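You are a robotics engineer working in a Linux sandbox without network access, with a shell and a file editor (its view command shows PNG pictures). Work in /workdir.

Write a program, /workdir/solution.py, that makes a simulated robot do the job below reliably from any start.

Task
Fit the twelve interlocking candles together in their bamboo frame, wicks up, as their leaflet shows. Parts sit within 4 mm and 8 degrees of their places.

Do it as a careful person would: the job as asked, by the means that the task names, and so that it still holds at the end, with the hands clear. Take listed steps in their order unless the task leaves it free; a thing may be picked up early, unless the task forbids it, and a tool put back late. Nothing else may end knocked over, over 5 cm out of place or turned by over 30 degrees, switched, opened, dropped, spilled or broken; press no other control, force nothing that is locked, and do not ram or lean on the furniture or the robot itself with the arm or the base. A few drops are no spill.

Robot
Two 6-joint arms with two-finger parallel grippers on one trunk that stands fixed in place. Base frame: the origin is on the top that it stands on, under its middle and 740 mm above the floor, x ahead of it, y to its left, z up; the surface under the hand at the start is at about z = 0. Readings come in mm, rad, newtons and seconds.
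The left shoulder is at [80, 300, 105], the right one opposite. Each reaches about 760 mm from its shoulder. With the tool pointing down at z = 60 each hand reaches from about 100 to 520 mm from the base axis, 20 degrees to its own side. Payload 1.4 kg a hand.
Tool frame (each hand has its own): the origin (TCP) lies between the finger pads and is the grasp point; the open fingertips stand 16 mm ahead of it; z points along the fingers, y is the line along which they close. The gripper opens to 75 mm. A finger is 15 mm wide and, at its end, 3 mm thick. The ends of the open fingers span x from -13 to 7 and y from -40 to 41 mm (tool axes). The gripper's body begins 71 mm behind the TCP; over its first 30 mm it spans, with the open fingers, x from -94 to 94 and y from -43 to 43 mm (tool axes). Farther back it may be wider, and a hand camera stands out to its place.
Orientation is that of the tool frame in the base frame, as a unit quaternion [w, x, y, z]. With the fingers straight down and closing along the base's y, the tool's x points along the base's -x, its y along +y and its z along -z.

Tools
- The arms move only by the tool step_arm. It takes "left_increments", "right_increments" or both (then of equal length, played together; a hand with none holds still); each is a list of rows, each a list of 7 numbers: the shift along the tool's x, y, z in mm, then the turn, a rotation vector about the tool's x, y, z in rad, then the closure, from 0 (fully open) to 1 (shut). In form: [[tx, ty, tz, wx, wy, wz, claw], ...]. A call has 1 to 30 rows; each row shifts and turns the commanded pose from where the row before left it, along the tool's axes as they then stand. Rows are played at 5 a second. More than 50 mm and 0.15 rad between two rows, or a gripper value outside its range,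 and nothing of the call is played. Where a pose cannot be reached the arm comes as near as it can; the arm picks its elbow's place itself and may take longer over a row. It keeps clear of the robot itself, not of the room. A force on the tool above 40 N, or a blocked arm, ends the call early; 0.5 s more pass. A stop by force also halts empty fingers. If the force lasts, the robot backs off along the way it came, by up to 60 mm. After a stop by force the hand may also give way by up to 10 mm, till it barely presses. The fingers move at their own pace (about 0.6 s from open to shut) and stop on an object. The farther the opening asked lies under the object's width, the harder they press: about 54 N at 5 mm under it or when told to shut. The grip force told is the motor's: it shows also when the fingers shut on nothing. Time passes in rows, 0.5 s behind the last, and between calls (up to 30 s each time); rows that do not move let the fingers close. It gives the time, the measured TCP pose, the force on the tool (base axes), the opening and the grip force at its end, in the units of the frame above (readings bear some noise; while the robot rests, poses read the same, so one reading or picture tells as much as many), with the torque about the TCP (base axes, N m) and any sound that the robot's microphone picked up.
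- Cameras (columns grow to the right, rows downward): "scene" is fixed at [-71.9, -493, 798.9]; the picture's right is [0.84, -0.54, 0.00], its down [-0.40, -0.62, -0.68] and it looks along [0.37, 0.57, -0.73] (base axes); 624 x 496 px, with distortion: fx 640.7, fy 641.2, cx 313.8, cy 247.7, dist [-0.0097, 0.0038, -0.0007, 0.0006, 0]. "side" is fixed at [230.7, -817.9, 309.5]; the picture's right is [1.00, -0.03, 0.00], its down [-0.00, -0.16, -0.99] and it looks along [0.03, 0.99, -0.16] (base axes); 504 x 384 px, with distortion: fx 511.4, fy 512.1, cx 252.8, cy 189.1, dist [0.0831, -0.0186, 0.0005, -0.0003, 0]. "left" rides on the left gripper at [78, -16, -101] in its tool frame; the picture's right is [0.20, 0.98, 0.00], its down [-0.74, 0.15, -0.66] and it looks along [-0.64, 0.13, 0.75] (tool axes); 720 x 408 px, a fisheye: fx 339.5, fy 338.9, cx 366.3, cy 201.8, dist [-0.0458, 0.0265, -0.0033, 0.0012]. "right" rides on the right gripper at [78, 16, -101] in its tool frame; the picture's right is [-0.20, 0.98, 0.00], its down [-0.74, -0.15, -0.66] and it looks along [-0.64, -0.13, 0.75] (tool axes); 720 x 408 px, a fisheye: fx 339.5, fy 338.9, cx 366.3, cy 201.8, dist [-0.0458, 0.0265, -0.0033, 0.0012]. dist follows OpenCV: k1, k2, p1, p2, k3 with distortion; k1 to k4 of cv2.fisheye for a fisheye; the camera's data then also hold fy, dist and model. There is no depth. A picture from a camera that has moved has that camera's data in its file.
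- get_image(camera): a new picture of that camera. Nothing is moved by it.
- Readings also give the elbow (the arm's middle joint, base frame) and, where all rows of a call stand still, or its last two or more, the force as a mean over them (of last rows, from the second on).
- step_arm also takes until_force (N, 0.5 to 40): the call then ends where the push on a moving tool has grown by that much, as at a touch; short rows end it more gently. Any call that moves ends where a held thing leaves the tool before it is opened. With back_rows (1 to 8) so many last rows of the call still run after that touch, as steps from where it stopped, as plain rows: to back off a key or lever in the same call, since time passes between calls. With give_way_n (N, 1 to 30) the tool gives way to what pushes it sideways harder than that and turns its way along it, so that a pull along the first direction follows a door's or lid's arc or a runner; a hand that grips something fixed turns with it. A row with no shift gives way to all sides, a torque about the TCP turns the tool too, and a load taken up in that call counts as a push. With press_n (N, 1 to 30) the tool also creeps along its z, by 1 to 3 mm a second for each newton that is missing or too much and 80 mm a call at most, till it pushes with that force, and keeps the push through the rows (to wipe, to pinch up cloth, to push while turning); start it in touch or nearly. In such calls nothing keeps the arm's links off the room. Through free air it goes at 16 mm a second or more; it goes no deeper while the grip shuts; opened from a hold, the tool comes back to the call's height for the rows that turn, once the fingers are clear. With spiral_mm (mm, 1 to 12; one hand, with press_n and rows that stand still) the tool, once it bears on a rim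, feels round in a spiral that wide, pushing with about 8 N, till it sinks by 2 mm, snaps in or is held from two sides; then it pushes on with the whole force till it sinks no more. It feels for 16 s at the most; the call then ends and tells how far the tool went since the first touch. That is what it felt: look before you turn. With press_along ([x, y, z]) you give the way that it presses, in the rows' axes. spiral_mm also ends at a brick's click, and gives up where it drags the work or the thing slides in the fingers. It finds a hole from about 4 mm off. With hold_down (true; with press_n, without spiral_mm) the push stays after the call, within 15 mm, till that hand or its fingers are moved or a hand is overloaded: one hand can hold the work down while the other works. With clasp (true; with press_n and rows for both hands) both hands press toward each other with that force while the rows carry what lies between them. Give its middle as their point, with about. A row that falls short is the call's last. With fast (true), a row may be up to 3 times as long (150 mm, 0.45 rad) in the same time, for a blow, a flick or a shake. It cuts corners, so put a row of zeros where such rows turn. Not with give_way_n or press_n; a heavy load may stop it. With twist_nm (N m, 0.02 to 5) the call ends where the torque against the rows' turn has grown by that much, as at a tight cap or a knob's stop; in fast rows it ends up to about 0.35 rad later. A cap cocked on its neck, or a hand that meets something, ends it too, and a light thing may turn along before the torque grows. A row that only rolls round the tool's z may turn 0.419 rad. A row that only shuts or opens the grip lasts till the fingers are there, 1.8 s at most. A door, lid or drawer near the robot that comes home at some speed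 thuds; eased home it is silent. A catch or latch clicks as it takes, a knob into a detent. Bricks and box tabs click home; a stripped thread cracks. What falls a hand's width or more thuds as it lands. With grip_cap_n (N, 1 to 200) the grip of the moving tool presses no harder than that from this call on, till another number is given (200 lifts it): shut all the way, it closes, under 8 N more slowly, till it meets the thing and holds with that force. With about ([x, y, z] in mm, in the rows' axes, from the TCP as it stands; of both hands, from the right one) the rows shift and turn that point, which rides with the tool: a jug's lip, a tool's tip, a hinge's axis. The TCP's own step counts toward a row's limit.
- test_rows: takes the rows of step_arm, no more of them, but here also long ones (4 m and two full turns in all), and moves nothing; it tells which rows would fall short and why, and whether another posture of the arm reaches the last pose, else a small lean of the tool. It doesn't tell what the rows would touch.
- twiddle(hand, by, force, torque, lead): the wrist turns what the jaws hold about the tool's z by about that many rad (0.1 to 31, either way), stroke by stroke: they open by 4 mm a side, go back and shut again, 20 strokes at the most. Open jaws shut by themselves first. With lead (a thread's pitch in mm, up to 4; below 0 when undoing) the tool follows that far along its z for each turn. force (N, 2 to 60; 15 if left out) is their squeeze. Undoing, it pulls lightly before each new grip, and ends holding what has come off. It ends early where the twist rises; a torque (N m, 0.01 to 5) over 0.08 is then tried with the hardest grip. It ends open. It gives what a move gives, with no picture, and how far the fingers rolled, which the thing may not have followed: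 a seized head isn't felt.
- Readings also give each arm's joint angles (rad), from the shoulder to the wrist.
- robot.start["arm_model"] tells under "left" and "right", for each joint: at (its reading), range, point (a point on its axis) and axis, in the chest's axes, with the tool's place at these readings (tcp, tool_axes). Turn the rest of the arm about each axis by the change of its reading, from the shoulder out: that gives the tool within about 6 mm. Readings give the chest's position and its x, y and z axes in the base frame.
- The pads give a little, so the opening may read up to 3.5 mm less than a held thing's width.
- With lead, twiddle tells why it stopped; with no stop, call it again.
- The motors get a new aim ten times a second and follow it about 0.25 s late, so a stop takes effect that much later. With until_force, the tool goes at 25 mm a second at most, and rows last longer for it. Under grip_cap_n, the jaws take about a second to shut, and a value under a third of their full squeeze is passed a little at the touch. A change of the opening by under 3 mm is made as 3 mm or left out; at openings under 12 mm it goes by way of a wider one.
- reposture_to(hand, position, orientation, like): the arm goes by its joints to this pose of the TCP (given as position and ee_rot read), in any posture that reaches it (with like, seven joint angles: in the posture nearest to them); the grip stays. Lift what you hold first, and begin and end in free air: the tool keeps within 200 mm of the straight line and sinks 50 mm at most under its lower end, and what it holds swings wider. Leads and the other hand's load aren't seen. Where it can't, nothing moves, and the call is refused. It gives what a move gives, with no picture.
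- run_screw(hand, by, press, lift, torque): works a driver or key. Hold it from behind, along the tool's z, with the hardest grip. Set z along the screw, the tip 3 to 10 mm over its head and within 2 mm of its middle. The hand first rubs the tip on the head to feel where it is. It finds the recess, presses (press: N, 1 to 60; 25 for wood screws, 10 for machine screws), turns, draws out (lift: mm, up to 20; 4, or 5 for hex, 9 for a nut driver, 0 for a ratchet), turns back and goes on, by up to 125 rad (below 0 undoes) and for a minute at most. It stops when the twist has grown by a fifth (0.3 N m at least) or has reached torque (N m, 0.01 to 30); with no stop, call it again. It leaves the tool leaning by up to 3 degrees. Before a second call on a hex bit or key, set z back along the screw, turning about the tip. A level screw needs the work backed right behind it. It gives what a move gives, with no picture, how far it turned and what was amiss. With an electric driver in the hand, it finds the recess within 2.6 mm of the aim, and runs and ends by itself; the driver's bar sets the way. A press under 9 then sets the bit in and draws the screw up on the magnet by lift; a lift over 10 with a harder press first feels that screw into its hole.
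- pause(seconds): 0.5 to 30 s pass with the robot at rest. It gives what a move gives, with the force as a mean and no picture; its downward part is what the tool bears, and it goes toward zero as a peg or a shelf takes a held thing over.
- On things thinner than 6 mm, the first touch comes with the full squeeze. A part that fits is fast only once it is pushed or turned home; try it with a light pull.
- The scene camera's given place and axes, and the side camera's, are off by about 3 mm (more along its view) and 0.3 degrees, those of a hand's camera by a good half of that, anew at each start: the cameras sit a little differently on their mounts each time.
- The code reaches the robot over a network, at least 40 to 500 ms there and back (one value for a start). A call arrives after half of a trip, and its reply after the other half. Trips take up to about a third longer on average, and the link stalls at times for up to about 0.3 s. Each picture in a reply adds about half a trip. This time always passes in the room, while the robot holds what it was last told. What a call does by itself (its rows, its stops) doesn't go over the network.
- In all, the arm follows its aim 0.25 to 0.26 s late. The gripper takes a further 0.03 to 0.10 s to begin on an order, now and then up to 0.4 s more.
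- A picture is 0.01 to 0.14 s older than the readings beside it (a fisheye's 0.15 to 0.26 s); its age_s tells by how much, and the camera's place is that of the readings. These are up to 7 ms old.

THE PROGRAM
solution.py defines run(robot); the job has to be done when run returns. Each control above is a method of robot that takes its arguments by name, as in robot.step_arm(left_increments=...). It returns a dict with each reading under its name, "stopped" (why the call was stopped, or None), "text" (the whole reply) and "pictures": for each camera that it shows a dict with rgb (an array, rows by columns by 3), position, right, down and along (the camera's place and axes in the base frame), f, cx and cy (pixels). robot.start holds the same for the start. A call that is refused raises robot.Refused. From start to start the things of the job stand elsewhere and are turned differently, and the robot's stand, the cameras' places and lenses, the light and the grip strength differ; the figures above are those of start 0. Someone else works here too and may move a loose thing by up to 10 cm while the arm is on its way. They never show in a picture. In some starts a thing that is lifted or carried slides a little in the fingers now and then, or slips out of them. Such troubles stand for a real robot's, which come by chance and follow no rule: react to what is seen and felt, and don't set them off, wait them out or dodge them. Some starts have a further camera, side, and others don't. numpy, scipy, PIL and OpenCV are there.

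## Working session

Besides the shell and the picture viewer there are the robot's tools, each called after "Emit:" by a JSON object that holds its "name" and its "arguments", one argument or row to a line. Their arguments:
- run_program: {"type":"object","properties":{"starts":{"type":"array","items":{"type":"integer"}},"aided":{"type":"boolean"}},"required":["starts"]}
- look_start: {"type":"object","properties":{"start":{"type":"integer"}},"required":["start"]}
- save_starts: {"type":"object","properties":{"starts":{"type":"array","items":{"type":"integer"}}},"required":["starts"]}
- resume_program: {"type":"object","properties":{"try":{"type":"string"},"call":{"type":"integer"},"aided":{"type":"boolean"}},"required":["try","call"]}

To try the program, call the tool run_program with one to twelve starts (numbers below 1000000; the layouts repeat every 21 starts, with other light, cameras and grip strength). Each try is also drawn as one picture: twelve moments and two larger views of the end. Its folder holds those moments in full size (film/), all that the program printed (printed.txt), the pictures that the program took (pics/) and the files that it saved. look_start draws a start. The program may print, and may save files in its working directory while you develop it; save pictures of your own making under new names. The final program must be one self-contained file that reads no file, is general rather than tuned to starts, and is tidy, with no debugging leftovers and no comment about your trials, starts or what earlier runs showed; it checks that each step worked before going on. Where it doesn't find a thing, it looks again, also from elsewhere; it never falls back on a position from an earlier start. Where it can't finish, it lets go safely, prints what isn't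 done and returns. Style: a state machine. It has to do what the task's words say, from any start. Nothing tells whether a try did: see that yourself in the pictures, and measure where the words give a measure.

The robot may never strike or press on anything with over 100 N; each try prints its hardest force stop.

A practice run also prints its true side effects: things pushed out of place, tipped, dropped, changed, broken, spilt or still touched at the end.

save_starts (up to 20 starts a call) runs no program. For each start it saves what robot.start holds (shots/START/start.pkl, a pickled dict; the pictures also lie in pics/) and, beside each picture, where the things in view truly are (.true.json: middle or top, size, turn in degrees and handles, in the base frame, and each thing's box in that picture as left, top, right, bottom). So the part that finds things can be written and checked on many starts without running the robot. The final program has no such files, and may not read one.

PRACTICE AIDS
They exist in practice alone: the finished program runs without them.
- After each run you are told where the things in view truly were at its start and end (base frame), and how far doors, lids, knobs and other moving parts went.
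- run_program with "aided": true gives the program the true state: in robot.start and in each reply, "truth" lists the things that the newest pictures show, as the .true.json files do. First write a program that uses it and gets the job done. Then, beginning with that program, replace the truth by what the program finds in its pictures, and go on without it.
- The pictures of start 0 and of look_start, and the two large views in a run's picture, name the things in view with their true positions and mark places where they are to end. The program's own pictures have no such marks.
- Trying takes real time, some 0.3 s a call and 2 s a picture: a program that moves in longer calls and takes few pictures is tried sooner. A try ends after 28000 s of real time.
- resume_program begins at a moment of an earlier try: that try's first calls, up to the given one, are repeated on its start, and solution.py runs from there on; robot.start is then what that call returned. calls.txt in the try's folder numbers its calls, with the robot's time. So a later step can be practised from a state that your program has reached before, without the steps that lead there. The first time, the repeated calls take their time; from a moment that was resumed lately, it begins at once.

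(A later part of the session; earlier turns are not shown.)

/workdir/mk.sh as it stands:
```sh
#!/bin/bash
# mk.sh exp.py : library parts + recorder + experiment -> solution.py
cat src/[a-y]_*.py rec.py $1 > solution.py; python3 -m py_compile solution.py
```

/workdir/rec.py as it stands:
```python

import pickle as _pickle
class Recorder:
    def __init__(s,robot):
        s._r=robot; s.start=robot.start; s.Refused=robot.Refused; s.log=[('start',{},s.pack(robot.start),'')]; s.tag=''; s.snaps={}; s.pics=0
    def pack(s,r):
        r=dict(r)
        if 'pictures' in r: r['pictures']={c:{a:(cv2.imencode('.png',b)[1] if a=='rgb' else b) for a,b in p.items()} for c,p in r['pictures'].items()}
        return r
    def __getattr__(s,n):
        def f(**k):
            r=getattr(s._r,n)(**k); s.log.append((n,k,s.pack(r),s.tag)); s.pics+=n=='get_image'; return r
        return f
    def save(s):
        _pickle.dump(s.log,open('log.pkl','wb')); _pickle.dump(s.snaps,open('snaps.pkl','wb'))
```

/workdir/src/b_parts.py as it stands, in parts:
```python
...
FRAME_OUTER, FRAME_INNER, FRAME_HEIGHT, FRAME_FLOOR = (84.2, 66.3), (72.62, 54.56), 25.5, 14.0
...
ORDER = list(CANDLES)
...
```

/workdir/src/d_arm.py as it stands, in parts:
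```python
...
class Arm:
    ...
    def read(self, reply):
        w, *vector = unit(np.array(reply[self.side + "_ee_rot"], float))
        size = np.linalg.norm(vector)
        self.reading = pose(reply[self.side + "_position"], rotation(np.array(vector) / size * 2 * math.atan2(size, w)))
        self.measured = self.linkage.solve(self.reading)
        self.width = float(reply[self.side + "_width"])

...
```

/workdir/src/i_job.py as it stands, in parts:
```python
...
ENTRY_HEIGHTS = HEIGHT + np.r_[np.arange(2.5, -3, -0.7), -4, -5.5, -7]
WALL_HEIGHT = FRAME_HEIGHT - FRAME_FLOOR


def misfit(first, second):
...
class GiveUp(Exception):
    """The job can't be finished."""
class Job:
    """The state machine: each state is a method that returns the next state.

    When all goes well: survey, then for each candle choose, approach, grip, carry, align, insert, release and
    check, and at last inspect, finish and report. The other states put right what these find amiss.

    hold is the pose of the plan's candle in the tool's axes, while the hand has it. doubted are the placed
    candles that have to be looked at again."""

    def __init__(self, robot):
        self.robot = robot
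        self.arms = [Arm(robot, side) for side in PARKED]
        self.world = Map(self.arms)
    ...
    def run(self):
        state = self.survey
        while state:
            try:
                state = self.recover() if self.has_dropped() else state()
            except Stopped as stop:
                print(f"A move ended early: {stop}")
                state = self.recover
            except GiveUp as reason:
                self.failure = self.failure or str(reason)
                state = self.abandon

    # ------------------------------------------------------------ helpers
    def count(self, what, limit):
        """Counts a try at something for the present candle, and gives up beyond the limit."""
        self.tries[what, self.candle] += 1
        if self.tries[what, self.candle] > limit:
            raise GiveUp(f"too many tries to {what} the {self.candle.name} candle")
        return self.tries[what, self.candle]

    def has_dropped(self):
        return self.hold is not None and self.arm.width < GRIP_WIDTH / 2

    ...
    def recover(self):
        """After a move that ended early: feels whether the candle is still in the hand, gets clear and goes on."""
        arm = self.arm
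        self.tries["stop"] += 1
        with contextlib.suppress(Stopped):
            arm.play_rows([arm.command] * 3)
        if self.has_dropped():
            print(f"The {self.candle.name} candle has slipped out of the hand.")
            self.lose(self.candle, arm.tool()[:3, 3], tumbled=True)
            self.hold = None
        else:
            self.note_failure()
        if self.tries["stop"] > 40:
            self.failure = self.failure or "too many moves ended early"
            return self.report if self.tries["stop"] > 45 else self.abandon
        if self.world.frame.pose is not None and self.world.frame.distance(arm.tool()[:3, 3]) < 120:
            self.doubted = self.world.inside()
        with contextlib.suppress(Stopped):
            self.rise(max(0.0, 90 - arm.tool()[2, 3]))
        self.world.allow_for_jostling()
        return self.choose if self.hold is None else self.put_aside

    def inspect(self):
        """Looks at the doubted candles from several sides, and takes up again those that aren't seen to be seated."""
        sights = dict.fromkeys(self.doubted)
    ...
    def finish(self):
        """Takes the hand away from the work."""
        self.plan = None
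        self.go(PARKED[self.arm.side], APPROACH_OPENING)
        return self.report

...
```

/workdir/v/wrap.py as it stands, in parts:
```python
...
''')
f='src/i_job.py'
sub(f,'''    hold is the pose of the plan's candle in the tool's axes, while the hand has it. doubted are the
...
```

```bash
cd /workdir && cat src/f_map.py src/g_room.py
```

```text
# ---------------------------------------------------------------- the map of the parts

PLANAR = [0, 1, 5]


def fit_floor(view, body):
    """The error that is left in a fitted pose however many edges it has, since edges are never seen quite true."""
    way = body.middle() - view.eye
    pixel, size = np.linalg.norm(way) / view.focal[0], body.shape.box[1, 1] - body.shape.box[0, 1]
    depth = 0.3 * pixel / size * way
    return block_diag(np.outer(depth, depth) + (0.2 * pixel) ** 2 * np.eye(3), (0.3 * pixel / size) ** 2 * np.eye(3))


class Map:
    """Where the parts stand and what the arms' readings miss, in one Kalman filter.

    placed are the names of the candles in the frame, and heading is how the frame was turned when last known."""

    def __init__(self, arms):
        self.arms = arms
        self.frame = Body("frame", FrameShape())
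        self.candles = {name: Body(name, CandleShape(sides)) for name, sides in CANDLES.items()}
        self.bodies = [*self.candles.values(), self.frame]
        self.placed, self.heading = [], 0.0
        size = len(Arm.ERROR_SPREAD)
        self.rows = {arm: np.arange(size) + i * size for i, arm in enumerate(arms)}
        self.rows.update({body: np.arange(3) + len(arms) * size + 3 * i for i, body in enumerate(self.bodies)})
        self.covariance = np.diag(np.r_[np.tile(Arm.ERROR_SPREAD, len(arms)), np.ones(3 * len(self.bodies))] ** 2)
        self.pin_down()

    def pin_down(self):
        """Rules out that the arms and the parts all shift or turn as one, which no picture can tell."""
        drifts = np.zeros((len(self.covariance), 3))
        for arm in self.arms:
            x, y, _ = arm.linkage.base
            drifts[self.rows[arm][[0, 6, 7]]] = [(0, 0, arm.linkage.signs[0]), (1, 0, -y), (0, 1, x)]
        self.covariance -= drifts @ np.linalg.pinv(drifts.T @ np.linalg.solve(self.covariance, drifts)) @ drifts.T

    def known(self):
        return [body for body in self.bodies if body.pose is not None]

    def others(self, body):
        return [other for other in self.known() if other is not body]

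    def inside(self):
        return [self.candles[name] for name in self.placed]

    def outside(self):
        return [body for body in self.known() if body is not self.frame and body.name not in self.placed]

    def put(self, body, where, shift=60.0, yaw=20 * DEG):
        """Starts the body's estimate afresh."""
        body.pose, rows = where, self.rows[body]
        self.covariance[rows, :] = self.covariance[:, rows] = 0.0
        self.covariance[rows, rows] = np.array([shift, shift, yaw]) ** 2

    def attach(self, candle, where, shift, yaw):
        """Starts the estimate of a candle in the frame afresh: but for these errors, as sure as the frame's."""
        self.put(candle, where, shift, yaw)
        x, y = where[:2, 3] - self.frame.pose[:2, 3]
        link = np.eye(len(self.covariance))
        link[np.ix_(self.rows[candle], self.rows[self.frame])] = [(1, 0, -y), (0, 1, x), (0, 0, 1)]
        self.covariance = link @ self.covariance @ link.T

    def loosen(self, bodies, shift, yaw):
        """Allows for these bodies having moved as one."""
        effect = np.zeros((len(self.covariance), 3))
        for body in bodies:
            x, y = body.pose[:2, 3] - bodies[0].pose[:2, 3]
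            effect[self.rows[body]] = np.array([(1, 0, -y), (0, 1, x), (0, 0, 1)]) * (shift, shift, yaw)
        self.covariance += effect @ effect.T

    def doubt(self, arm, measured):
        """How unsure the height and the tilt of the arm's camera are: about 1 once the arm is well known."""
        slopes = arm.error_slopes(measured + arm.errors[:6])
        variance = np.diag(slopes @ self.covariance[np.ix_(self.rows[arm], self.rows[arm])] @ slopes.T)
        return float(np.clip(math.sqrt(max(variance[2] / 16, variance[3:5].max() / (1.5 * DEG) ** 2)), 1.0, 4.0))

    def absorb(self, arm, measured, view, carried=()):
        """Finds the parts in a picture that the arm took at these joint readings, and learns from them.

        What it carries is given in the tool's axes. Gives the names of the parts that were seen.
        Afterwards the view holds its camera's fitted pose."""
        view.pose = arm.tool(measured + arm.errors[:6]) @ arm.lens
        loose, seen = self.doubt(arm, measured), {}
        in_hand = [body.name for body in carried]
        for group, locate in ((self.candles.values(), self.locate_candle), ([self.frame], self.locate_frame)):
            hiding = [body.at(view.pose @ inverse(arm.lens) @ body.pose) for body in carried]
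            for body in group:
                if body.name not in in_hand:
                    others = [seen.get(other, other) for other in self.others(body)] + hiding
                    found = locate(view, body, others, loose)
                    if found:
                        seen[body] = found
            if seen:
                self.notice_moves(view, seen, loose)
                fit, slopes = self.fit(arm, measured, view, seen, hiding)
        if seen:
            self.update(fit, slopes)
            angles = arm.linkage.solve(inverse(arm.foot()) @ view.pose @ inverse(arm.lens))
            arm.play = arm.play if angles is None else angles - measured - arm.errors[:6]
        return [body.name for body in seen]

    def locate_frame(self, view, frame, others, loose):
        """The frame as the view shows it: near its place on the map, or else wherever its colours are."""
        if frame.pose is not None:
            self.heading = yaw_of(frame.pose)
            match = track(view, frame, others, loose)
            if match.body:
                return match.body
        others = [other for other in others if other.name not in self.placed]
        for spot in colour_spots(view, ["frame", *self.placed]):
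            match = detect_frame(view, frame, self.inside(), spot, self.heading, others, loose)
            if match.body:
                return self.adopt(view, frame, match.body, loose)
        return None

    def locate_candle(self, view, candle, others, loose):
        """The candle as the view shows it: near its place on the map, or else wherever its colour is."""
        unsettled = candle.name not in self.placed and not candle.tumbled
        if candle.pose is not None:
            match = track(view, candle, others, loose)
            if match.body and (not unsettled or not shows_whole(view, match.body, others)
                               or np.linalg.norm(candle.middle() - view.eye) > 0.8 * candle.told_from):
                return match.body
            if match.body:
                turned = best_turn(view, match.body, others, loose)
                match = turned if turned.evidence > match.evidence + 2 else match
                if not self.has_rival(view, match, 6.0, others, loose):
                    return self.adopt(view, candle, match.body, loose)
                candle.pose = None
        for spot in colour_spots(view, [candle.name]) if unsettled else ():
            clear = [other for other in others
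                     if np.linalg.norm(other.middle()[:2] - spot[:2]) > 25 or other.name == "frame"]
            match = detect_candle(view, candle, spot, clear, loose)
            if (match.support > 0.72 and shows_whole(view, match.body, clear)
                    and not self.has_rival(view, match, 0.0, clear, loose)):
                return self.adopt(view, candle, match.body, loose)
        return None

    def has_rival(self, view, match, lead, others, loose):
        """Whether another loose candle explains what was found better, by more than the lead."""
        merit = match.evidence + 20 * colour_match(view, match.body) + lead
        for rival in self.candles.values():
            colour = colour_match(view, rival.at(match.body.pose))
            if rival.name not in [match.body.name, *self.placed] and colour > 0.1:
                if best_turn(view, rival.at(match.body.pose), others, loose).evidence + 20 * colour > merit:
                    return True
        return False

    def adopt(self, view, body, found, loose):
        """Takes a body that was found afresh onto the map, unless it is there already."""
        middle = view.on_level(view.project(found.middle()), body.shape.box[1, 2] / 2)[0]
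        where = flat_pose(*middle[:2], yaw_of(found.pose))
        body.told_from = np.linalg.norm(middle - view.eye)
        if body.pose is not None:
            step = difference(where, body.pose)
            if np.linalg.norm(step[:3]) < 12 * loose ** 2 and np.linalg.norm(step[3:]) < 8 * DEG:
                return found
        self.put(body, where)
        for candle in self.inside() if body is self.frame else ():
            self.attach(candle, self.seat(candle), 1.5, 2 * DEG)
        return found

    def guesses(self, view, candle, within):
        """Likely poses of a candle that lies in any way within these cells: on the table, the frame or its candles."""
        for spot in colour_spots(view, [candle.name], within)[:2]:
            for level in (0.0, FRAME_FLOOR, FRAME_FLOOR + HEIGHT):
                middle = view.on_level(view.project(spot), level + LYING_MIDDLE)[0]
                under = self.inside() if level > FRAME_FLOOR else [self.frame]
                if not level or any(body.distance(np.r_[middle[:2], level - 1]) < 20 for body in under):
                    yield from guess_tumbled(view, candle, middle, self.others(candle))

    def adopt_tumbled(self, views, candle, guesses):
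        """Takes the candle onto the map at the best of the guesses, if two of the views bear it out."""
        others = self.others(candle)
        good = [(view, match) for view, match in zip(views, best_tumble(views, candle, guesses, others))
                if match.support > 0.68 and match.count >= 100 and colour_match(view, match.body, others) > 0.12]
        if len(good) < 2:
            return
        view, (found, _, _) = max(good, key=lambda pair: pair[1].evidence)
        rest = min(candle.shape.rests, key=lambda rest: tilt_of(found.pose @ inverse(rest)))
        turned, level = found.pose @ inverse(rest), candle.at(rest).middle()[2]
        on_table = tilt_of(turned) < 7 * DEG and abs(found.middle()[2] - level) < 6
        middle = view.on_level(view.project(found.middle()), level)[0]
        self.put(candle, flat_pose(*middle[:2], yaw_of(turned)) @ rest if on_table else found.pose, 5.0, 4 * DEG)
        candle.tumbled = not (on_table and rest is candle.shape.rests[0])

    def notice_moves(self, view, seen, loose):
        """Allows for the bodies that stand off their places on the map, more than the others do, having been moved."""
        steps = {body: view.on_level(view.project(found.middle()), body.middle()[2])[0] - body.middle()
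                 for body, found in seen.items()}
        common, allowed = (np.median(list(steps.values()), axis=0), 2.0) if len(seen) > 2 else (0.0, 5.0)
        for body, step in steps.items():
            limit = loose * (allowed + 0.01 * np.linalg.norm(body.middle() - view.eye))
            yaw = difference(seen[body].pose, body.pose)[5]
            if np.linalg.norm(step - common) > limit or abs(yaw) > 5 * DEG * loose:
                self.loosen([body] + (self.inside() if body is self.frame else []), 10.0, 8 * DEG)

    def fit(self, arm, measured, view, seen, hiding):
        """Fits the camera and the seen bodies together, starting from their single fits."""
        angles = measured + arm.errors[:6]
        slopes = np.zeros((6 * len(seen) + 6, len(self.covariance)))
        for i, body in enumerate(seen):
            slopes[6 * i + np.array(PLANAR), self.rows[body]] = 1.0
        slopes[-6:, self.rows[arm]] = arm.error_slopes(angles)
        play = slopes[-6:, self.rows[arm][:6]] * Arm.PLAY_SPREAD
        covariance = slopes @ self.covariance @ slopes.T + block_diag(
            *(fit_floor(view, found) for found in seen.values()), play @ play.T + spread(0.4, 0.05 * DEG))
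        priors = [body.pose for body in seen] + [arm.tool(angles) @ arm.lens]
        hiding = hiding + [body for body in self.known() if body not in seen]
        return Fit(view, list(seen.values()), covariance, priors, hiding), slopes

    def update(self, fit, slopes):
        reach = self.covariance @ slopes.T
        step = reach @ fit.pull
        self.covariance -= reach @ fit.stiffness @ reach.T
        self.covariance = (self.covariance + self.covariance.T) / 2
        for arm in self.arms:
            arm.errors = arm.errors + step[self.rows[arm]]
            self.covariance[self.rows[arm], self.rows[arm]] += (0.02 * Arm.ERROR_SPREAD) ** 2
        for body in self.known():
            x, y, yaw = step[self.rows[body]]
            body.pose = nudged(body.pose, (x, y, 0, 0, 0, yaw))

    def allow_for_jostling(self):
        """Allows for the frame, and each candle in it, having been shifted a little."""
        if self.frame.pose is not None:
            self.loosen([self.frame] + self.inside(), 1.0, 0.5 * DEG)
            for candle in self.inside():
                self.loosen([candle], 0.7, 1.0 * DEG)

    def seat(self, candle, inward=0.0):
        """The candle's place in the frame, moved by so much away from any wall beside it."""
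        place = slot(candle.name)
        beside_wall = np.abs(place[:2, 3]) + PITCH > FRAME_INNER
        return self.frame.pose @ pose(np.r_[-inward * np.sign(place[:2, 3]) * beside_wall, 0.0]) @ place

    def entry(self, candle):
        """The pose, close to the candle's place, in which it passes between its neighbours with the most room."""
        place = self.seat(candle)
        near = [other for other in self.inside() if np.linalg.norm((self.seat(other) - place)[:3, 3]) < 1.6 * PITCH]
        if not near:
            return self.seat(candle, 1.0)
        place[:2, 3] += np.mean([(other.pose - self.seat(other))[:2, 3] for other in near], axis=0)
        shifts = level_grid(*[np.arange(-2.1, 2.2, 0.15)] * 2, 0.0).reshape(-1, 3)
        options = []
        for yaw in np.arange(-3, 3.1, 0.5) * DEG:
            rim = apply(place @ turn("z", yaw), np.c_[candle.shape.outline, np.full(len(candle.shape.outline), 8.0)])
            room = np.min([other.distance(rim + shifts[:, None]).min(axis=1) for other in near], axis=0)
            merit = np.minimum(room, 1.1) - 0.1 * (shifts ** 2).sum(axis=1) - 0.1 * (HALF * yaw) ** 2
            options.append((merit.max(), pose(shifts[merit.argmax()]) @ place @ turn("z", yaw)))
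        return max(options, key=lambda option: option[0])[1]

    def admit(self, view, candle, where):
        """Counts the candle as placed, on the frame's floor along the line on which the view shows it."""
        top = view.on_level(view.project(apply(where, HEIGHT * UP)), FRAME_FLOOR + HEIGHT)[0]
        self.attach(candle, flat_pose(*top[:2], yaw_of(where), FRAME_FLOOR), 0.4, 0.5 * DEG)
        self.placed.append(candle.name)
        candle.tumbled = False

    def sighting(self, view, candle):
        """The pose in which the view shows the candle upright in or over its place in the frame, or None."""
        best, others = NO_MATCH, self.others(candle)
        for height in (0, 4, 8, 12):
            start = raised(self.seat(candle), height)
            rough = search(view, candle.at(start), np.array([-2, 0, 2]) * DEG, 3.0, others)
            match = fitted(view, rough, spread(1.5, 2 * DEG, rise=3.0), others, start) if rough else NO_MATCH
            if match.support > max(best.support + 0.03, 0.63) and match.count >= 80:
                bamboo = colour_match(view, Body("frame", candle.shape, match.body.pose), others)
                best = match if colour_match(view, match.body, others) > max(0.15, bamboo - 0.15) else best
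        return best.body and best.body.pose


# ---------------------------------------------------------------- what else is on and round the table

LEAFLET_LEAN, LEAFLET_HEIGHT, KIT_HEIGHT = 31 * DEG, 290.0, 125.0
LEVELS = np.arange(0.0, 420, 6)


class Room:
    """Keeps the arms off whatever is not bare table: the wall at the left, the leaflets that lean back at the far
    side, the other kit at the right, and the robot's own posts."""

    def __init__(self, views, bodies, arms):
        cells = level_grid(TABLE_XS, TABLE_YS, 0.0)
        x, y = cells[..., 0], cells[..., 1]
        bare = np.zeros(x.shape, bool)
        for view in views:
            tint, shown = view.from_above(0.0)
            bare |= ndimage.binary_opening(is_table(tint) & shown, np.ones((3, 3)))
        labels, _ = ndimage.label(bare)
        bare = labels == np.bincount(labels[bare]).argmax()
        self.wall = self.find_wall(bare)
        beyond = y > np.polyval(self.wall, x)
        for body in bodies:
            bare |= body.distance(cells + (0, 0, 5)) < 10
        posts = np.zeros(x.shape)
        feet = [(arm.foot_place(), 46, 80) for arm in arms]
        for centre, radius, height in [((0, 0), 52, 55), ((0, 0), 38, 420), *feet]:
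            posts = np.maximum(posts, height * (np.hypot(x - centre[0], y - centre[1]) < radius))
        plates = (x < 110) & (np.abs(y) > 185) | (np.hypot(x, y) < 75) | (x < 0)
        taken = ndimage.binary_opening(~bare & ~beyond & ~plates, np.ones((7, 7)))
        behind = np.cumsum(taken & (x > 480), axis=0) * CELL
        leaflets = np.minimum(behind / math.tan(LEAFLET_LEAN), LEAFLET_HEIGHT) * taken
        boards = np.zeros(x.shape, np.uint8)
        at_right = np.uint8(taken & (y < -70) & (x < 490))
        for outline in cv2.findContours(at_right, cv2.RETR_EXTERNAL, cv2.CHAIN_APPROX_SIMPLE)[0]:
            cv2.fillConvexPoly(boards, cv2.convexHull(outline), 1)
        kit = np.where(ndimage.binary_erosion(boards, iterations=2), KIT_HEIGHT, 25.0 * boards)
        self.heights = np.max([posts, leaflets, kit, 25.0 * taken, 3.0 * plates, 1000.0 * beyond], axis=0)
        self.open = ndimage.binary_erosion(self.heights < 10, iterations=2)
        solid = self.heights[..., None] > np.maximum(LEVELS, 5)
        self.field = (ndimage.distance_transform_edt(~solid, (CELL, CELL, LEVELS[1])) - CELL / 2).astype(np.float32)
        self.field[solid] = -ndimage.distance_transform_cdt(solid)[solid] * CELL

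    @staticmethod
    def find_wall(bare):
        """The line y(x) along which the bare table ends at the left."""
        rows = np.flatnonzero((TABLE_XS > 120) & (TABLE_XS < 600) & bare.any(axis=1))
        xs, ys = TABLE_XS[rows], np.array([TABLE_YS[bare[row]].max() for row in rows]) + CELL / 2
        lines = [np.polyfit(xs[[a, b]], ys[[a, b]], 1) for a, b in itertools.combinations(range(0, len(xs), 8), 2)]
        on_line = max((np.abs(np.polyval(line, xs) - ys) < 4 for line in lines), key=np.sum)
        return np.polyfit(xs[on_line], ys[on_line], 1)

    def distance(self, points):
        place = (points - (TABLE_XS[0], TABLE_YS[0], 0.0)) / (CELL, CELL, LEVELS[1])
        return ndimage.map_coordinates(self.field, place.T, order=1, mode="nearest")
```

```bash
cd /workdir && cat src/h_plan.py
```

```text
# ---------------------------------------------------------------- grips and ways

GRIP_DEPTH, GRIP_WIDTH, RELEASE_OPENING, APPROACH_OPENING = 12.0, 2 * HALF, 41.0, 50.0
PICK_RISE, SLOT_RISE, ARRIVAL_RISE = GRIP_DEPTH + 16.0, HEIGHT + 5.0, HEIGHT + 13.0
PARKED = {"left": np.array([0.0, -0.4, 1.95, 1.45, 1.57, 0.0]), "right": np.array([0.15, -0.4, 1.85, 1.45, 1.57, 0.0])}

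# Angles in degrees. Oblique tilts are for a candle that lies on its side or its head.
# A rock is how far from its rest a candle is let go.
TILTS, STEEP_TILTS, LEANS = (0, 8, -8, 16, -16, 24, 32), (-24, -32, 40, 48), (8, -8, 16, -16, 24, -24)
RIGHTING_TILTS, OBLIQUE_TILTS = (-42, -50, -58, 54, 62, 70), (-75, -90, -110, -135, -150, 80, 90, 110, 135, 150)
ROCKS = (0, 14, -14, 26, -26)

# A way to take a candle: from which of its four sides, tilted about the line of closing, leaning across it, with the
# fingers opened how wide. They close on two of its sides, or with ends (+1 or -1) on its top and its foot.
Pinch = collections.namedtuple("Pinch", "quarter tilt lean opening ends", defaults=(0, APPROACH_OPENING, 0))
PLAIN = [Pinch(*key) for key in itertools.product(range(4), TILTS)]
AWKWARD = [Pinch(*key) for key in itertools.product(range(4), TILTS + STEEP_TILTS, (0, *LEANS))]
RIGHTING = [Pinch(*key) for key in itertools.product(range(4), RIGHTING_TILTS)]
ANY = [pinch._replace(opening=opening) for opening in (APPROACH_OPENING, 66.0) for pinch in
       [*(pinch for pinch in AWKWARD if pinch.lean % 16 == 0), *RIGHTING,
        *(Pinch(*key) for key in itertools.product(range(4), OBLIQUE_TILTS)),
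        *(Pinch(quarter, tilt, ends=ends)
          for quarter, tilt, ends in itertools.product(range(4), (0, 22, 45, 67), (1, -1)))]]


class Plan(collections.namedtuple("Plan", "candle arm pinch grip spot")):
    """What to do with a candle. The grip is the tool's pose in its axes. The spot is the pose in which
    it is let go on the table; without one, it goes into the frame."""

    @property
    def tips_over(self):
        return tilt_of(self.spot) > DEG

    @property
    def release_opening(self):
        return FULL_OPENING if self.tips_over else APPROACH_OPENING


@functools.lru_cache(maxsize=None)
def grip_of(candle, pinch):
    """The tool's pose, in the candle's axes, that pinches two flat cheeks just short of any knob or wick on them."""
    turned, tilt, lean = turn("z", pinch.quarter * math.pi / 2), pinch.tilt * DEG, pinch.lean * DEG
    if pinch.ends:
        return (turned @ turn("z", tilt) @ pose((5.5, 0, HEIGHT / 2)) @ turn("y", -math.pi / 2)
                @ turn("z", pinch.ends * math.pi / 2) @ pose((-1, 0, -FINGER_TIP)))
    oblique = not min(STEEP_TILTS) <= pinch.tilt <= max(STEEP_TILTS)
    side = 1 if oblique and tilt > 0 else -1
    knobs = [centre @ turned[:2, :2] for centre in candle.shape.knobs]
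    setback = max([2.0] + [KNOB_RADIUS + 2.3 + side * x for x, y in knobs if abs(y) > HALF])
    tilted = turn("x", math.pi) @ turn("y", -tilt) @ pose((-FINGER_FRONT, 0, -FINGER_TIP))
    if oblique:
        tip = np.array([(FINGER_FRONT, 0, FINGER_TIP), (FINGER[0][1], 0, FINGER_TIP)])
        x, _, z = apply(tilted, tip).T
        return turned @ pose((side * (setback - min(side * x)), 0, HEIGHT / 2 + 7 * math.cos(tilt) - z.mean())) @ tilted
    corner = (-setback - GRIP_DEPTH * math.tan(max(tilt, 0)), 0, 6 - GRIP_DEPTH + 11.7 * math.sin(max(-tilt, 0)))
    return turned @ pose((0, 0, HEIGHT - 6 - 7 * abs(math.sin(lean)))) @ turn("x", lean) @ pose(corner) @ tilted


def slant_of(tool):
    """How far the fingers point off straight down, in degrees."""
    return 180 - tilt_of(tool) / DEG


def ball_gap(first, second):
    return (np.linalg.norm(first[:, None, :3] - second[:, :3], axis=2) - first[:, 3:] - second[:, 3]).min()


class Planner:
    """Chooses arm, grip and way so that the arm keeps clear of everything."""

    def __init__(self, world, room):
        self.world, self.room = world, room
        self.failed = set()
        self.idle = {}
        self.refresh()

    def refresh(self, present=False):
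        """Notes where the arms stand in each other's way: parked, or where they are now."""
        for arm, other in itertools.permutations(self.world.arms):
            self.idle[arm] = other.balls(other.angles() if present else PARKED[other.side], FULL_OPENING)[:40]

    def slack(self, arm, angles, opening, bodies, load=None):
        """By how many mm the arm, with its load (points in the tool's axes), is clearer than it has to be."""
        balls = arm.balls(angles, opening)
        if load is not None:
            balls = np.vstack([balls, np.c_[apply(arm.tool(angles), load), np.zeros(len(load))]])
        hand = balls[16:]
        gaps = [(self.room.distance(balls[3:, :3]) - balls[3:, 3]).min() - 7, (hand[:, 2] - hand[:, 3]).min() - 2,
                ball_gap(hand, balls[:6]) - 8, ball_gap(balls[:40], self.idle[arm]) - 25]
        low = hand[hand[:, 2] - hand[:, 3] < 110]
        for body in bodies if len(low) else ():
            if np.abs(low[:, :2] - body.pose[:2, 3]).max(axis=1).min() < body.shape.radius + 45:
                gaps.append((body.distance(low[:, :3]) - low[:, 3]).min() - 2)
        return min(gaps)

    def station(self, arm, tool, rises, opening, bodies):
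        """How good it is for the tool to go straight down through these heights over a pose; below 0 if it can't."""
        postures = []
        for rise in rises:
            postures.append(arm.solve(raised(tool, rise), 0.03))
            if postures[-1] is None:
                return -math.inf
        least = math.inf
        for angles in postures:
            least = min(least, self.slack(arm, angles, opening, bodies))
            if least < 0:
                return least
        joints = min(map(arm.slack, postures)) - 0.06
        return min(least, 12.0) + 25 * min(joints, 0.1) if joints >= 0 else 80 * joints

    def pick_merit(self, arm, tool, bodies, opening=APPROACH_OPENING, levels=2):
        return self.station(arm, tool, np.linspace(0, PICK_RISE, levels), opening, bodies)

    def insertion_merit(self, arm, tool, bodies):
        return self.station(arm, tool, (SLOT_RISE, GRIP_DEPTH + 14.0), GRIP_WIDTH + 8, bodies)

    def release_rise(self, arm, tool, bodies):
        """How far over its seat a candle has to be let go, for the fingers to stay over its neighbours."""
        openings = (GRIP_WIDTH - 2, RELEASE_OPENING + 2)
        tips = apply(tool, np.vstack([hand_balls(arm.side, opening)[:, :3] for opening in openings]))
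        tips = tips[tips[:, 2] < 80]
        near = [body for body in bodies if body.distance(tips).min() < 25]
        return next((rise for rise in np.arange(0.5, 25, 0.5)
                     if all(body.distance(tips + rise * UP).min() > 1.2 for body in near)), 25.0)

    def drawback(self, candle, arm, pinch, tool):
        """What speaks against a pinch: its slant, and that it or one like it has failed."""
        failures = [key for key in self.failed if key[:2] == (candle, arm) and key[2].quarter == pinch.quarter]
        has_failed = (candle, arm, pinch) in failures
        return 0.2 * slant_of(tool) + 0.2 * abs(pinch.lean) + 4 * len(failures) + 50 * has_failed

    def picks(self, candle, pinches=None, ignored=None):
        """The merit of each way in which the candle can be taken from where it is."""
        bodies = [body for body in self.world.known() if body is not ignored and (body is not candle or candle.tumbled)]
        result = {}
        for arm, pinch in itertools.product(self.world.arms, pinches or (ANY if candle.tumbled else AWKWARD)):
            tool = candle.pose @ grip_of(candle, pinch)
            merit = self.pick_merit(arm, tool, bodies, pinch.opening, 6 if candle.tumbled else 2)
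            if merit >= 0:
                merit -= self.drawback(candle, arm, pinch, tool)
                result[arm, pinch] = merit - 50 * arm.crowds_foot(tool, pinch.opening)
        return result

    def insertions(self, candle):
        """The merit of each way in which the candle can be brought into its place in the frame."""
        bodies, result = self.world.others(candle), {}
        for arm, pinch in itertools.product(self.world.arms, PLAIN):
            tool = self.world.seat(candle) @ grip_of(candle, pinch)
            merit = self.insertion_merit(arm, tool, bodies)
            if merit >= 0:
                merit -= 0.3 * self.release_rise(arm, tool, bodies)
                result[arm, pinch] = merit - 0.5 * self.drawback(candle, arm, pinch, tool)
        return result

    def choose(self, candle, active):
        """The plan that takes the candle into the frame; else to a better spot; else that clears the way to it."""
        self.refresh()
        insertions, picks = self.insertions(candle), {} if candle.tumbled else self.picks(candle, PLAIN)
        direct = {key: picks[key] + insertions[key] + (key[0] is active) for key in picks if key in insertions}
        if direct and max(direct.values()) > -20:
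            arm, pinch = max(direct, key=direct.get)
            return Plan(candle, arm, pinch, grip_of(candle, pinch), None)
        plan = self.detour(candle, self.picks(candle), candle.middle()) if insertions else None
        loose = [other for other in self.world.outside() if other is not candle]
        for other in sorted(loose, key=lambda other: np.linalg.norm(other.middle() - candle.middle()))[:3]:
            if plan is None and (other.tumbled or insertions and self.picks(candle, ignored=other)):
                plan = self.detour(other, self.picks(other), other.middle(), away_from=candle.middle())
        return plan

    def reach_in(self, candle, plan):
        """A plan with which the hand gets at the candle in the frame: this one, if it does."""
        if plan and plan.candle is candle and plan.spot is None:
            return plan
        self.refresh()
        insertions = self.insertions(candle)
        arm, pinch = max(insertions, key=insertions.get, default=(None, None))
        return arm and Plan(candle, arm, pinch, grip_of(candle, pinch), None)

    def put_aside(self, plan, hold, start):
        """The plan that sets the candle in hand down on a new spot: held as it is now, or else as it was taken."""
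        self.refresh()
        tried = None if plan.spot is None else plan.spot[:3, 3]
        as_held = self.detour(plan.candle, {(plan.arm, plan.pinch._replace(lean=0)): 0.0}, start, tried, inverse(hold))
        return as_held or self.detour(plan.candle, {(plan.arm, plan.pinch): 0.0}, start)

    def free_spots(self, candle, start, away_from):
        """Roomy spots on the table, those on the way from the start to the frame first."""
        spots = level_grid(np.arange(150, 460, 20), np.arange(-140, 400, 20), HEIGHT / 2).reshape(-1, 3)
        gaps = [body.distance(spots) for body in self.world.others(candle)]
        room = np.min([self.room.distance(spots) - 15, *gaps], axis=0)
        ends = [start] if self.world.frame.pose is None else [start, self.world.frame.middle()]
        way = sum(np.linalg.norm(spots - end, axis=1) for end in ends)
        merit = np.where(room > 38, np.minimum(room, 65) - 0.08 * way, -math.inf)
        if away_from is not None:
            merit[np.linalg.norm(spots - away_from, axis=1) < 140] = -math.inf
        while merit.max() > -math.inf:
            spot = spots[merit.argmax()]
            merit[np.linalg.norm(spots - spot, axis=1) < 50] = -math.inf
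            yield spot

    def detour(self, candle, picks, start, away_from=None, grip=None):
        """The plan that sets the candle down where it can be taken again in a better way: upright if that can be."""
        upright, *lying = candle.shape.rests
        spots = list(self.free_spots(candle, start, away_from))
        insertions = {} if self.world.frame.pose is None else self.insertions(candle)
        nexts = {key: insertions[key] for key in sorted(insertions, key=insertions.get, reverse=True)[:8]}
        options = self.set_downs(self.releases(candle, picks, upright, grip), upright, nexts, spots)
        if not options and (candle.tumbled or grip is not None):
            laying = [Pinch(quarter, tilt) for quarter, tilt in itertools.product(range(4), (-150, -135, 135, 150))
                      if candle.shape.sides[(quarter + 2 * (tilt > 0)) % 4][0] <= 0]
            nexts = {(arm, pinch): -15.0 * (pinch in laying) for arm in self.world.arms for pinch in RIGHTING + laying}
            options = [option for rest in lying
                       for option in self.set_downs(self.releases(candle, picks, rest, grip), rest, nexts, spots[:4])]
        return max(options, key=lambda option: option[0])[1] if options else None

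    def releases(self, candle, picks, rest, grip):
        """The best plans, with their merits, that let the candle go over the origin so that it comes to this rest."""
        options = []
        for (arm, pinch), rock in itertools.product(picks, ROCKS if candle.tumbled or grip is not None else [0]):
            held = grip_of(candle, pinch) if grip is None else grip
            closing = (rest @ held)[:3, 1]
            spot = candle.shape.grounded(pose(axes=rotation(closing * rock * DEG)) @ rest)
            plan = Plan(candle, arm, pinch, held, spot)
            hand = moved_balls(plan.spot @ held, hand_balls(arm.side, plan.release_opening))
            if abs(closing[2]) < 0.45 and (hand[:, 2] - hand[:, 3]).min() > 4:
                options.append((picks[arm, pinch] - 0.3 * abs(rock) - 0.1 * slant_of(plan.spot @ held), plan))
        return sorted(options, key=lambda option: -option[0])[:10]

    def set_downs(self, releases, rest, nexts, spots):
        """The releases moved to the spots and turned in any way, with merits that count the best next pinch."""
        options, promising = [], 0
        for spot in spots if releases else ():
            candle = releases[0][1].candle
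            bodies = self.world.others(candle)
            for goal in (flat_pose(*spot[:2], yaw) for yaw in np.arange(0, 360, 20) * DEG):
                plans = [(merit, plan._replace(spot=goal @ plan.spot)) for merit, plan in releases]
                downs = [self.pick_merit(plan.arm, plan.spot @ plan.grip, bodies, plan.release_opening)
                         for _, plan in plans]
                if max(downs) >= 2:
                    agains = {(arm, pinch): self.pick_merit(arm, goal @ rest @ grip_of(candle, pinch), bodies)
                              for arm, pinch in nexts}
                    onward = max([again + nexts[key] for key, again in agains.items() if again >= 3], default=-50.0)
                    options += [(merit + 0.5 * down + onward, plan)
                                for (merit, plan), down in zip(plans, downs) if down >= 2]
                    promising += onward > 0 or not nexts
            if promising >= 8:
                break
        return options

    def lookouts(self, point, arms):
        """Joint angles from which the camera of one of these arms looks down on the point, from different sides."""
        self.refresh()
        for twist, arm in itertools.product((0, 90, -90, 45, -45), arms):
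            way = point[:2] - arm.foot_place()
            turned = flat_pose(*point[:2], math.atan2(way[1], way[0]) + twist * DEG, point[2])
            for tilt, lean in itertools.product((0, 15, 30), (0, 15, -15)):
                angles = arm.solve(turned @ turn("z", -twist * DEG) @ turn("y", -tilt * DEG) @ turn("x", lean * DEG)
                                   @ turn("z", twist * DEG) @ TOOL_DOWN @ pose((25, 0, -95)))
                if angles is not None and self.slack(arm, angles, FULL_OPENING, self.world.known()) > 5:
                    yield arm, angles
                    break

    def route(self, arm, goal, opening, load=None):
        """True joint angles that lead to the goal, closely spaced where the way is tight; None if no way is found."""
        self.refresh(present=True)
        bodies = self.world.known()
        return Route(arm, goal, lambda angles: self.slack(arm, angles, opening, bodies, load)).find()


class Route:
    """The search for a way between two postures that keeps the more clear the farther it is from them."""

    def __init__(self, arm, goal, slack):
        self.arm, self.slack, self.ends = arm, slack, (arm.angles(), goal)
        self.floors = [min(slack(angles) - 1.5, 0.0) for angles in self.ends]
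        self.end_marks = [self.marks(angles) for angles in self.ends]

    def marks(self, angles):
        return apply(self.arm.tool(angles), [(0, 0, FINGER_TIP), (90, 0, -110), (-90, 0, -70), (-44, 0, -190)])

    def leg(self, start, end):
        """The postures after the start on a straight line to the end, or None if that line isn't clear."""
        shift = np.linalg.norm(self.marks(start) - self.marks(end), axis=1).max()
        travel = shift + 20 * np.abs(end - start).max() + 1e-6
        postures, share, slack = [], 0.0, self.slack(start)
        while share < 1:
            share = min(1.0, share + np.clip(1.5 * slack, 8.0, 45.0) / travel)
            postures.append(start + share * (end - start))
            marks, slack = self.marks(postures[-1]), self.slack(postures[-1])
            if slack < min(10.0, *(floor + 0.15 * np.linalg.norm(marks - end_marks, axis=1).min()
                                   for floor, end_marks in zip(self.floors, self.end_marks))):
                return None
        return postures

    def through(self, corners):
        postures = []
        for start, end in zip(corners, corners[1:]):
            leg = self.leg(start, end)
            if leg is None:
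                return None
            postures += leg
        return postures

    def find(self):
        start, goal = self.ends
        for height in (75, 100, 125, 150, 180):
            tops = [self.arm.solve_leaning(raised(tool, max(height - tool[2, 3], 0.0)))
                    for tool in map(self.arm.tool, self.ends)]
            postures = all(top is not None for top in tops) and self.through([start, *tops, goal])
            if postures:
                return postures
        corners = self.explore()
        return corners and self.through(self.shortened(corners))

    def explore(self):
        """Grows a random tree of clear legs from each end until the two meet. Gives the corners of that way."""
        random, limits = np.random.default_rng(0), self.arm.linkage.limits + self.arm.errors[:6, None]
        trees = [[[end]] for end in self.ends]
        for attempt in range(1500):
            own, other = trees[attempt % 2], trees[1 - attempt % 2]
            aim = self.ends[attempt % 2] + random.normal(0, random.uniform(0.05, 0.7), 6)
            branch = min(own, key=lambda branch: np.linalg.norm(branch[-1] - aim))
            step = np.clip(aim, limits[:, 0] + 0.04, limits[:, 1] - 0.04) - branch[-1]
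            tip = branch[-1] + step * min(1.0, 0.4 / (np.linalg.norm(step) + 1e-9))
            if self.leg(branch[-1], tip):
                own.append(branch + [tip])
                nearest = min(other, key=lambda branch: np.linalg.norm(branch[-1] - tip))
                corners = (own[-1] + nearest[::-1])[::1 - 2 * (attempt % 2)]
                if self.leg(tip, nearest[-1]) and self.through(corners):
                    return corners
        return None

    def shortened(self, corners):
        result, index = corners[:1], 0
        while index < len(corners) - 1:
            index = next(far for far in range(len(corners) - 1, index, -1) if self.leg(corners[index], corners[far]))
            result.append(corners[index])
        return result
```

```bash
cd /workdir && export OMP_NUM_THREADS=1 OPENBLAS_NUM_THREADS=1 && cp -r src v/src_v6 && cat ed.py && python3 - <<'EOF'
p='src/i_job.py'
s=open(p).read()
def sub(a,b):
    global s
    assert s.count(a)==1,(s.count(a),a)
    s=s.replace(a,b)
sub('''        while state:
            try:
                state = self.recover() if self.has_dropped() else state()
            except Stopped as stop:
                print(f"A move ended early: {stop}")
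                state = self.recover
            except GiveUp as reason:
                self.failure = self.failure or str(reason)
                state = self.abandon
''','''        while state and self.tries["recover"] <= RECOVERIES + 5:
            try:
                state = self.recover() if self.has_dropped() else state()
            except GiveUp as reason:
                self.failure = self.failure or str(reason)
                state = self.abandon
            except Exception as trouble:
                print(f"A step ended early: {trouble!r}")
                state = self.recover
        self.report()

    def report(self):
        missing = [name for name in ORDER if name not in self.world.placed]
        if missing:
            print(f"Not done ({self.failure}). Not in the frame: {', '.join(missing)}.")
        else:
            print("All twelve candles stand in the frame.")
''')
sub('''        return self.report

    def report(self):
        missing = [name for name in ORDER if name not in self.world.placed]
        if missing:
            print(f"Not done ({self.failure}). Not in the frame: {', '.join(missing)}.")
        else:
            print("All twelve candles stand in the frame.")
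        return None
''','''        return None
''')
sub('''        """After a move that ended early: feels''','''        """After a step that ended early: feels''')
sub('''        self.tries["stop"] += 1
''','''        self.tries["recover"] += 1
''')
sub('''        if self.tries["stop"] > 40:
            self.failure = self.failure or "too many moves ended early"
            return self.report if self.tries["stop"] > 45 else self.abandon
''','''        if self.tries["recover"] > RECOVERIES:
            raise GiveUp("too many steps ended early")
''')
sub('''check, and at last inspect, finish and report. The other''','''check, and at last inspect and finish. The other''')
sub('''WALL_HEIGHT = FRAME_HEIGHT - FRAME_FLOOR
''','''WALL_HEIGHT = FRAME_HEIGHT - FRAME_FLOOR
RECOVERIES = 40
''')
open(p,'w').write(s)
EOF
cat dbg.py; cat t51.py; grep -n '"stop"' src/*.py *.py | head
```

```text
def sub(f,a,b,n=1):
    s=open(f).read(); assert s.count(a)>=1,(f,a); assert n!=1 or s.count(a)==1,(f,a,s.count(a)); open(f,'w').write(s.replace(a,b))
def span(f,a,b,new):
    s=open(f).read(); i=s.index(a); j=s.index(b,i); open(f,'w').write(s[:i]+new+s[j:])
import time as _time, traceback as _tb, copy as _copy
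np.set_printoptions(precision=2,suppress=True,linewidth=200)
_out=open('trace.txt','w')
def _snap(J):
    W=J.world
    return dict(poses=[b.pose for b in W.bodies],told=[b.told_from for b in W.bodies],tumbled=[b.tumbled for b in W.bodies],placed=list(W.placed),cov=W.covariance.copy(),
      arms=[{k:_copy.copy(v) for k,v in vars(A).items() if k not in('robot','linkage') and not callable(v)} for A in J.arms],hold=J.hold,candle=J.candle and J.candle.name,arm=J.arm and J.arm.side)
_ODD=[]
def _instrument(J,robot):
    t0=_time.process_time(); w0=_time.time()
    def P(*a): print('[%d|%d|%.0f]'%(len(robot.log)-1,robot.pics,_time.process_time()-t0),*a,flush=True,file=_out)
    def state(n):
        f=getattr(J,n)
        def g(*a,**k):
            robot.tag=n; s=''
            if n in 'search back_out press regrip put_aside recover abandon inspect'.split(): _ODD.append('%s:%s@%d'%(n[:5],J.candle and J.candle.name[:3],len(robot.log)-1))
            try: r=f(*a,**k)
            except (Stopped,GiveUp) as e: P(n,'RAISED',repr(e)[:200]); raise
            if n in('choose','put_aside') and J.plan and r and r.__name__ in('approach','carry'): s='%s %s %s %s at %s'%(J.candle.name,J.plan.arm.side,tuple(J.plan.pinch),'IN' if J.plan.spot is None else 'detour to %s tilt %.0f'%(J.plan.spot[:2,3].round(),tilt_of(J.plan.spot)/DEG),None if J.candle.pose is None else J.candle.pose[:2,3].round())
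            if n=='search' and J.candle.pose is not None:
                t=[x for x in robot.log[-1][2].get('truth',[]) if x['name'].startswith(J.candle.name)]
                s='%s at %s tilt %.0f tumbled %s | true %s'%(J.candle.name,J.candle.middle().round(),tilt_of(J.candle.pose)/DEG,J.candle.tumbled,t and (t[0]['centre'],t[0]['tilt'])); _ODD[-1]='s:%s=%.0f/%s@%d'%(J.candle.name[:3],tilt_of(J.candle.pose)/DEG,t and t[0]['tilt'],len(robot.log)-1)
            if n in('grip','insert','recover','carry'): s='width %.1f'%J.arm.width
            if n=='press': s='felt %.1f'%J.felt_heights[J.candle]; _ODD[-1]='p:%s=%.1f'%(J.candle.name[:3],J.felt_heights[J.candle])
            P(n,'->',r and r.__name__,s); return r
        g.__name__=n; setattr(J,n,g)
    src=[n for n in vars(Job) if not n.startswith('_')]
    for n in src[src.index('survey'):]: state(n)
    look=J.look
    def lk(*a,**k):
        robot.snaps[len(robot.log)]=dict(_snap(J),args=(a,k)); h=J.hold; t=J.arm.tool()
        r=look(*a,**k); s=''
        if h is not None:
            d=difference(J.hold,h); s='hold change %s %s'%(d[:3],d[3:]/DEG)
            if np.abs(d[:3]).max()>4 or np.abs(d[3:]).max()>5*DEG: _ODD.append('slide@%d'%(len(robot.log)-1))
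            if J.plan.spot is None and J.world.frame.pose is not None:
                tg=J.world.entry(J.candle); d=difference(J.arm.tool()@J.hold,tg); e=difference(tg,J.world.seat(J.candle)); s+=' off %s %s entry %s'%(d[:3],d[3:]/DEG,np.r_[e[:2],e[5]/DEG])
        d=difference(J.arm.tool(),t)
        P('   look',' '.join(n[:3] for n in r[1]),'shift',d[:3].round(1),s); return r
    J.look=lk
    judge=J.judge
    def jd(v,w,**k):
        d=inverse(J.world.seat(J.candle))@w; P('   judge',J.candle.name,d[:3,3],'tilt %.1f yaw %.1f'%(tilt_of(d)/DEG,yaw_of(d)/DEG)); return judge(v,w,**k)
    J.judge=jd
    for A in J.arms:
        def wrap_(A=A,rise=A.glide,settle=A.settle):
            def rs(t,h,*a,**k):
                r=rise(t,h,*a,**k); P('     glide to %.1f'%h[-1],difference(A.tool(),raised(t,h[-1]))[:3],'F',np.array(robot.log[-1][2][A.side+'_ft_force'])); return r
            def st(way,*a,**k):
                settle(way,*a,**k)
                if J.planner: P('     settle',len(way),difference(A.tool(),A.tool(way[-1]))[:3])
            A.glide,A.settle=rs,st
        wrap_()
def run(robot):
    robot=Recorder(robot); J=Job(robot); globals().get('_meddle',lambda J:0)(J); _instrument(J,robot); w0=_time.time()
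    try: J.run()
    except Exception: _tb.print_exc(file=_out); print('CRASH',_tb.format_exc().splitlines()[-1])
    finally:
        robot.save(); _out.close(); print('real %.0f placed %d |'%(_time.time()-w0,len(J.world.placed)),' '.join(_ODD)[:700])
# replays a logged try through the present solution.py and compares the commands
import sys,pickle,glob,os,cv2,numpy as np,time
d='/workdir/runs/'+sys.argv[1]; L=pickle.load(open(d+'/log.pkl','rb')); src=open('/workdir/solution.py').read(); os.makedirs('/tmp/rp'+sys.argv[1],exist_ok=True); os.chdir('/tmp/rp'+sys.argv[1])
class Diverged(BaseException): pass
class Rob:
    Refused=type('Refused',(Exception,),{}); n=0; worst=0
    def reply(s):
        r=dict(L[s.n][2]); r['pictures']={c:dict(p,rgb=cv2.imdecode(p['rgb'],1)) for c,p in r.get('pictures',{}).items()}; return r
    def __getattr__(s,name):
        def f(**k):
            s.n+=1; m,kk=L[s.n][:2]
            if m!=name or k.keys()!=kk.keys(): raise Diverged(s.n,name,m)
            if name=='step_arm':
                a,b=(np.array(list(x.values())[0]) for x in (k,kk))
                if a.shape!=b.shape or np.abs(a-b).max()>0.05: raise Diverged(s.n,L[s.n][3],a.shape,b.shape,a.shape==b.shape and np.abs(a-b).max())
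                s.worst=max(s.worst,np.abs(a-b).max())
            return s.reply()
        return f
R=Rob(); R.start=R.reply(); G={}; exec(compile(src,'solution.py','exec'),G)
try: G['run'](R); print(sys.argv[1],'same through',R.n,'of',len(L)-1,'worst',R.worst)
except Diverged as e: print(sys.argv[1],'DIVERGED',e)
solution.py:2218:        self.tries["stop"] += 1
solution.py:2227:        if self.tries["stop"] > 40:
solution.py:2229:            return self.report if self.tries["stop"] > 45 else self.abandon
```

```bash
cd /workdir && export OMP_NUM_THREADS=1 OPENBLAS_NUM_THREADS=1 && ./mk.sh dropdbg2.py && (timeout 560 python3 t51.py 019_start53 2>&1 | tail -3 & timeout 560 python3 t51.py 019_start58 2>&1 | tail -3; wait); cat src/[a-y]_*.py > solution.py && python3 -m py_compile solution.py && wc solution.py && awk 'length>120' solution.py | wc -l; python3 -m pyflakes solution.py 2>&1 | head; md5sum solution.py
```

```text
All twelve candles stand in the frame.
real 232 placed 12 | FRAME45@32 p:gre=0.3 FRAME71@132 searc:tea@134 recov:pin@180 s:pin=180/180@186 s:pin=180/180@205 s:pin=90/90@221 s:pin=0/0@239 inspe:pin@239 FRAME44@270 searc:gre@272 FRAME74@293 searc:ora@296 recov:bro@361 s:bro=67/67@374 inspe:bro@387 FRAME45@436 slide@438 searc:bla@438 inspe:bla@458
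019_start53 same through 466 of 466 worst 0
All twelve candles stand in the frame.
real 254 placed 12 | recov:yel@33 s:yel=0/0@40 FRAME34@78 recov:pin@176 s:pin=90/90@186 s:pin=90/90@203 s:pin=0/0@220 inspe:pin@220 FRAME74@249 searc:gre@251 FRAME31@273 searc:ora@276 recov:blu@310 s:blu=0/0@316 inspe:blu@316 p:gre=0.6 recov:blu@344 s:blu=0/0@350 inspe:blu@363 FRAME43@378 searc:blu@380 p:bla=0.4 inspe:bla@469 p:bro=-0.0 inspe:bro@485
019_start58 same through 495 of 495 worst 0
  2288  14329 119126 solution.py
0
python3.13: No module named pyflakes
36480227962cdf1345fdae9355e45bf4  solution.py
```

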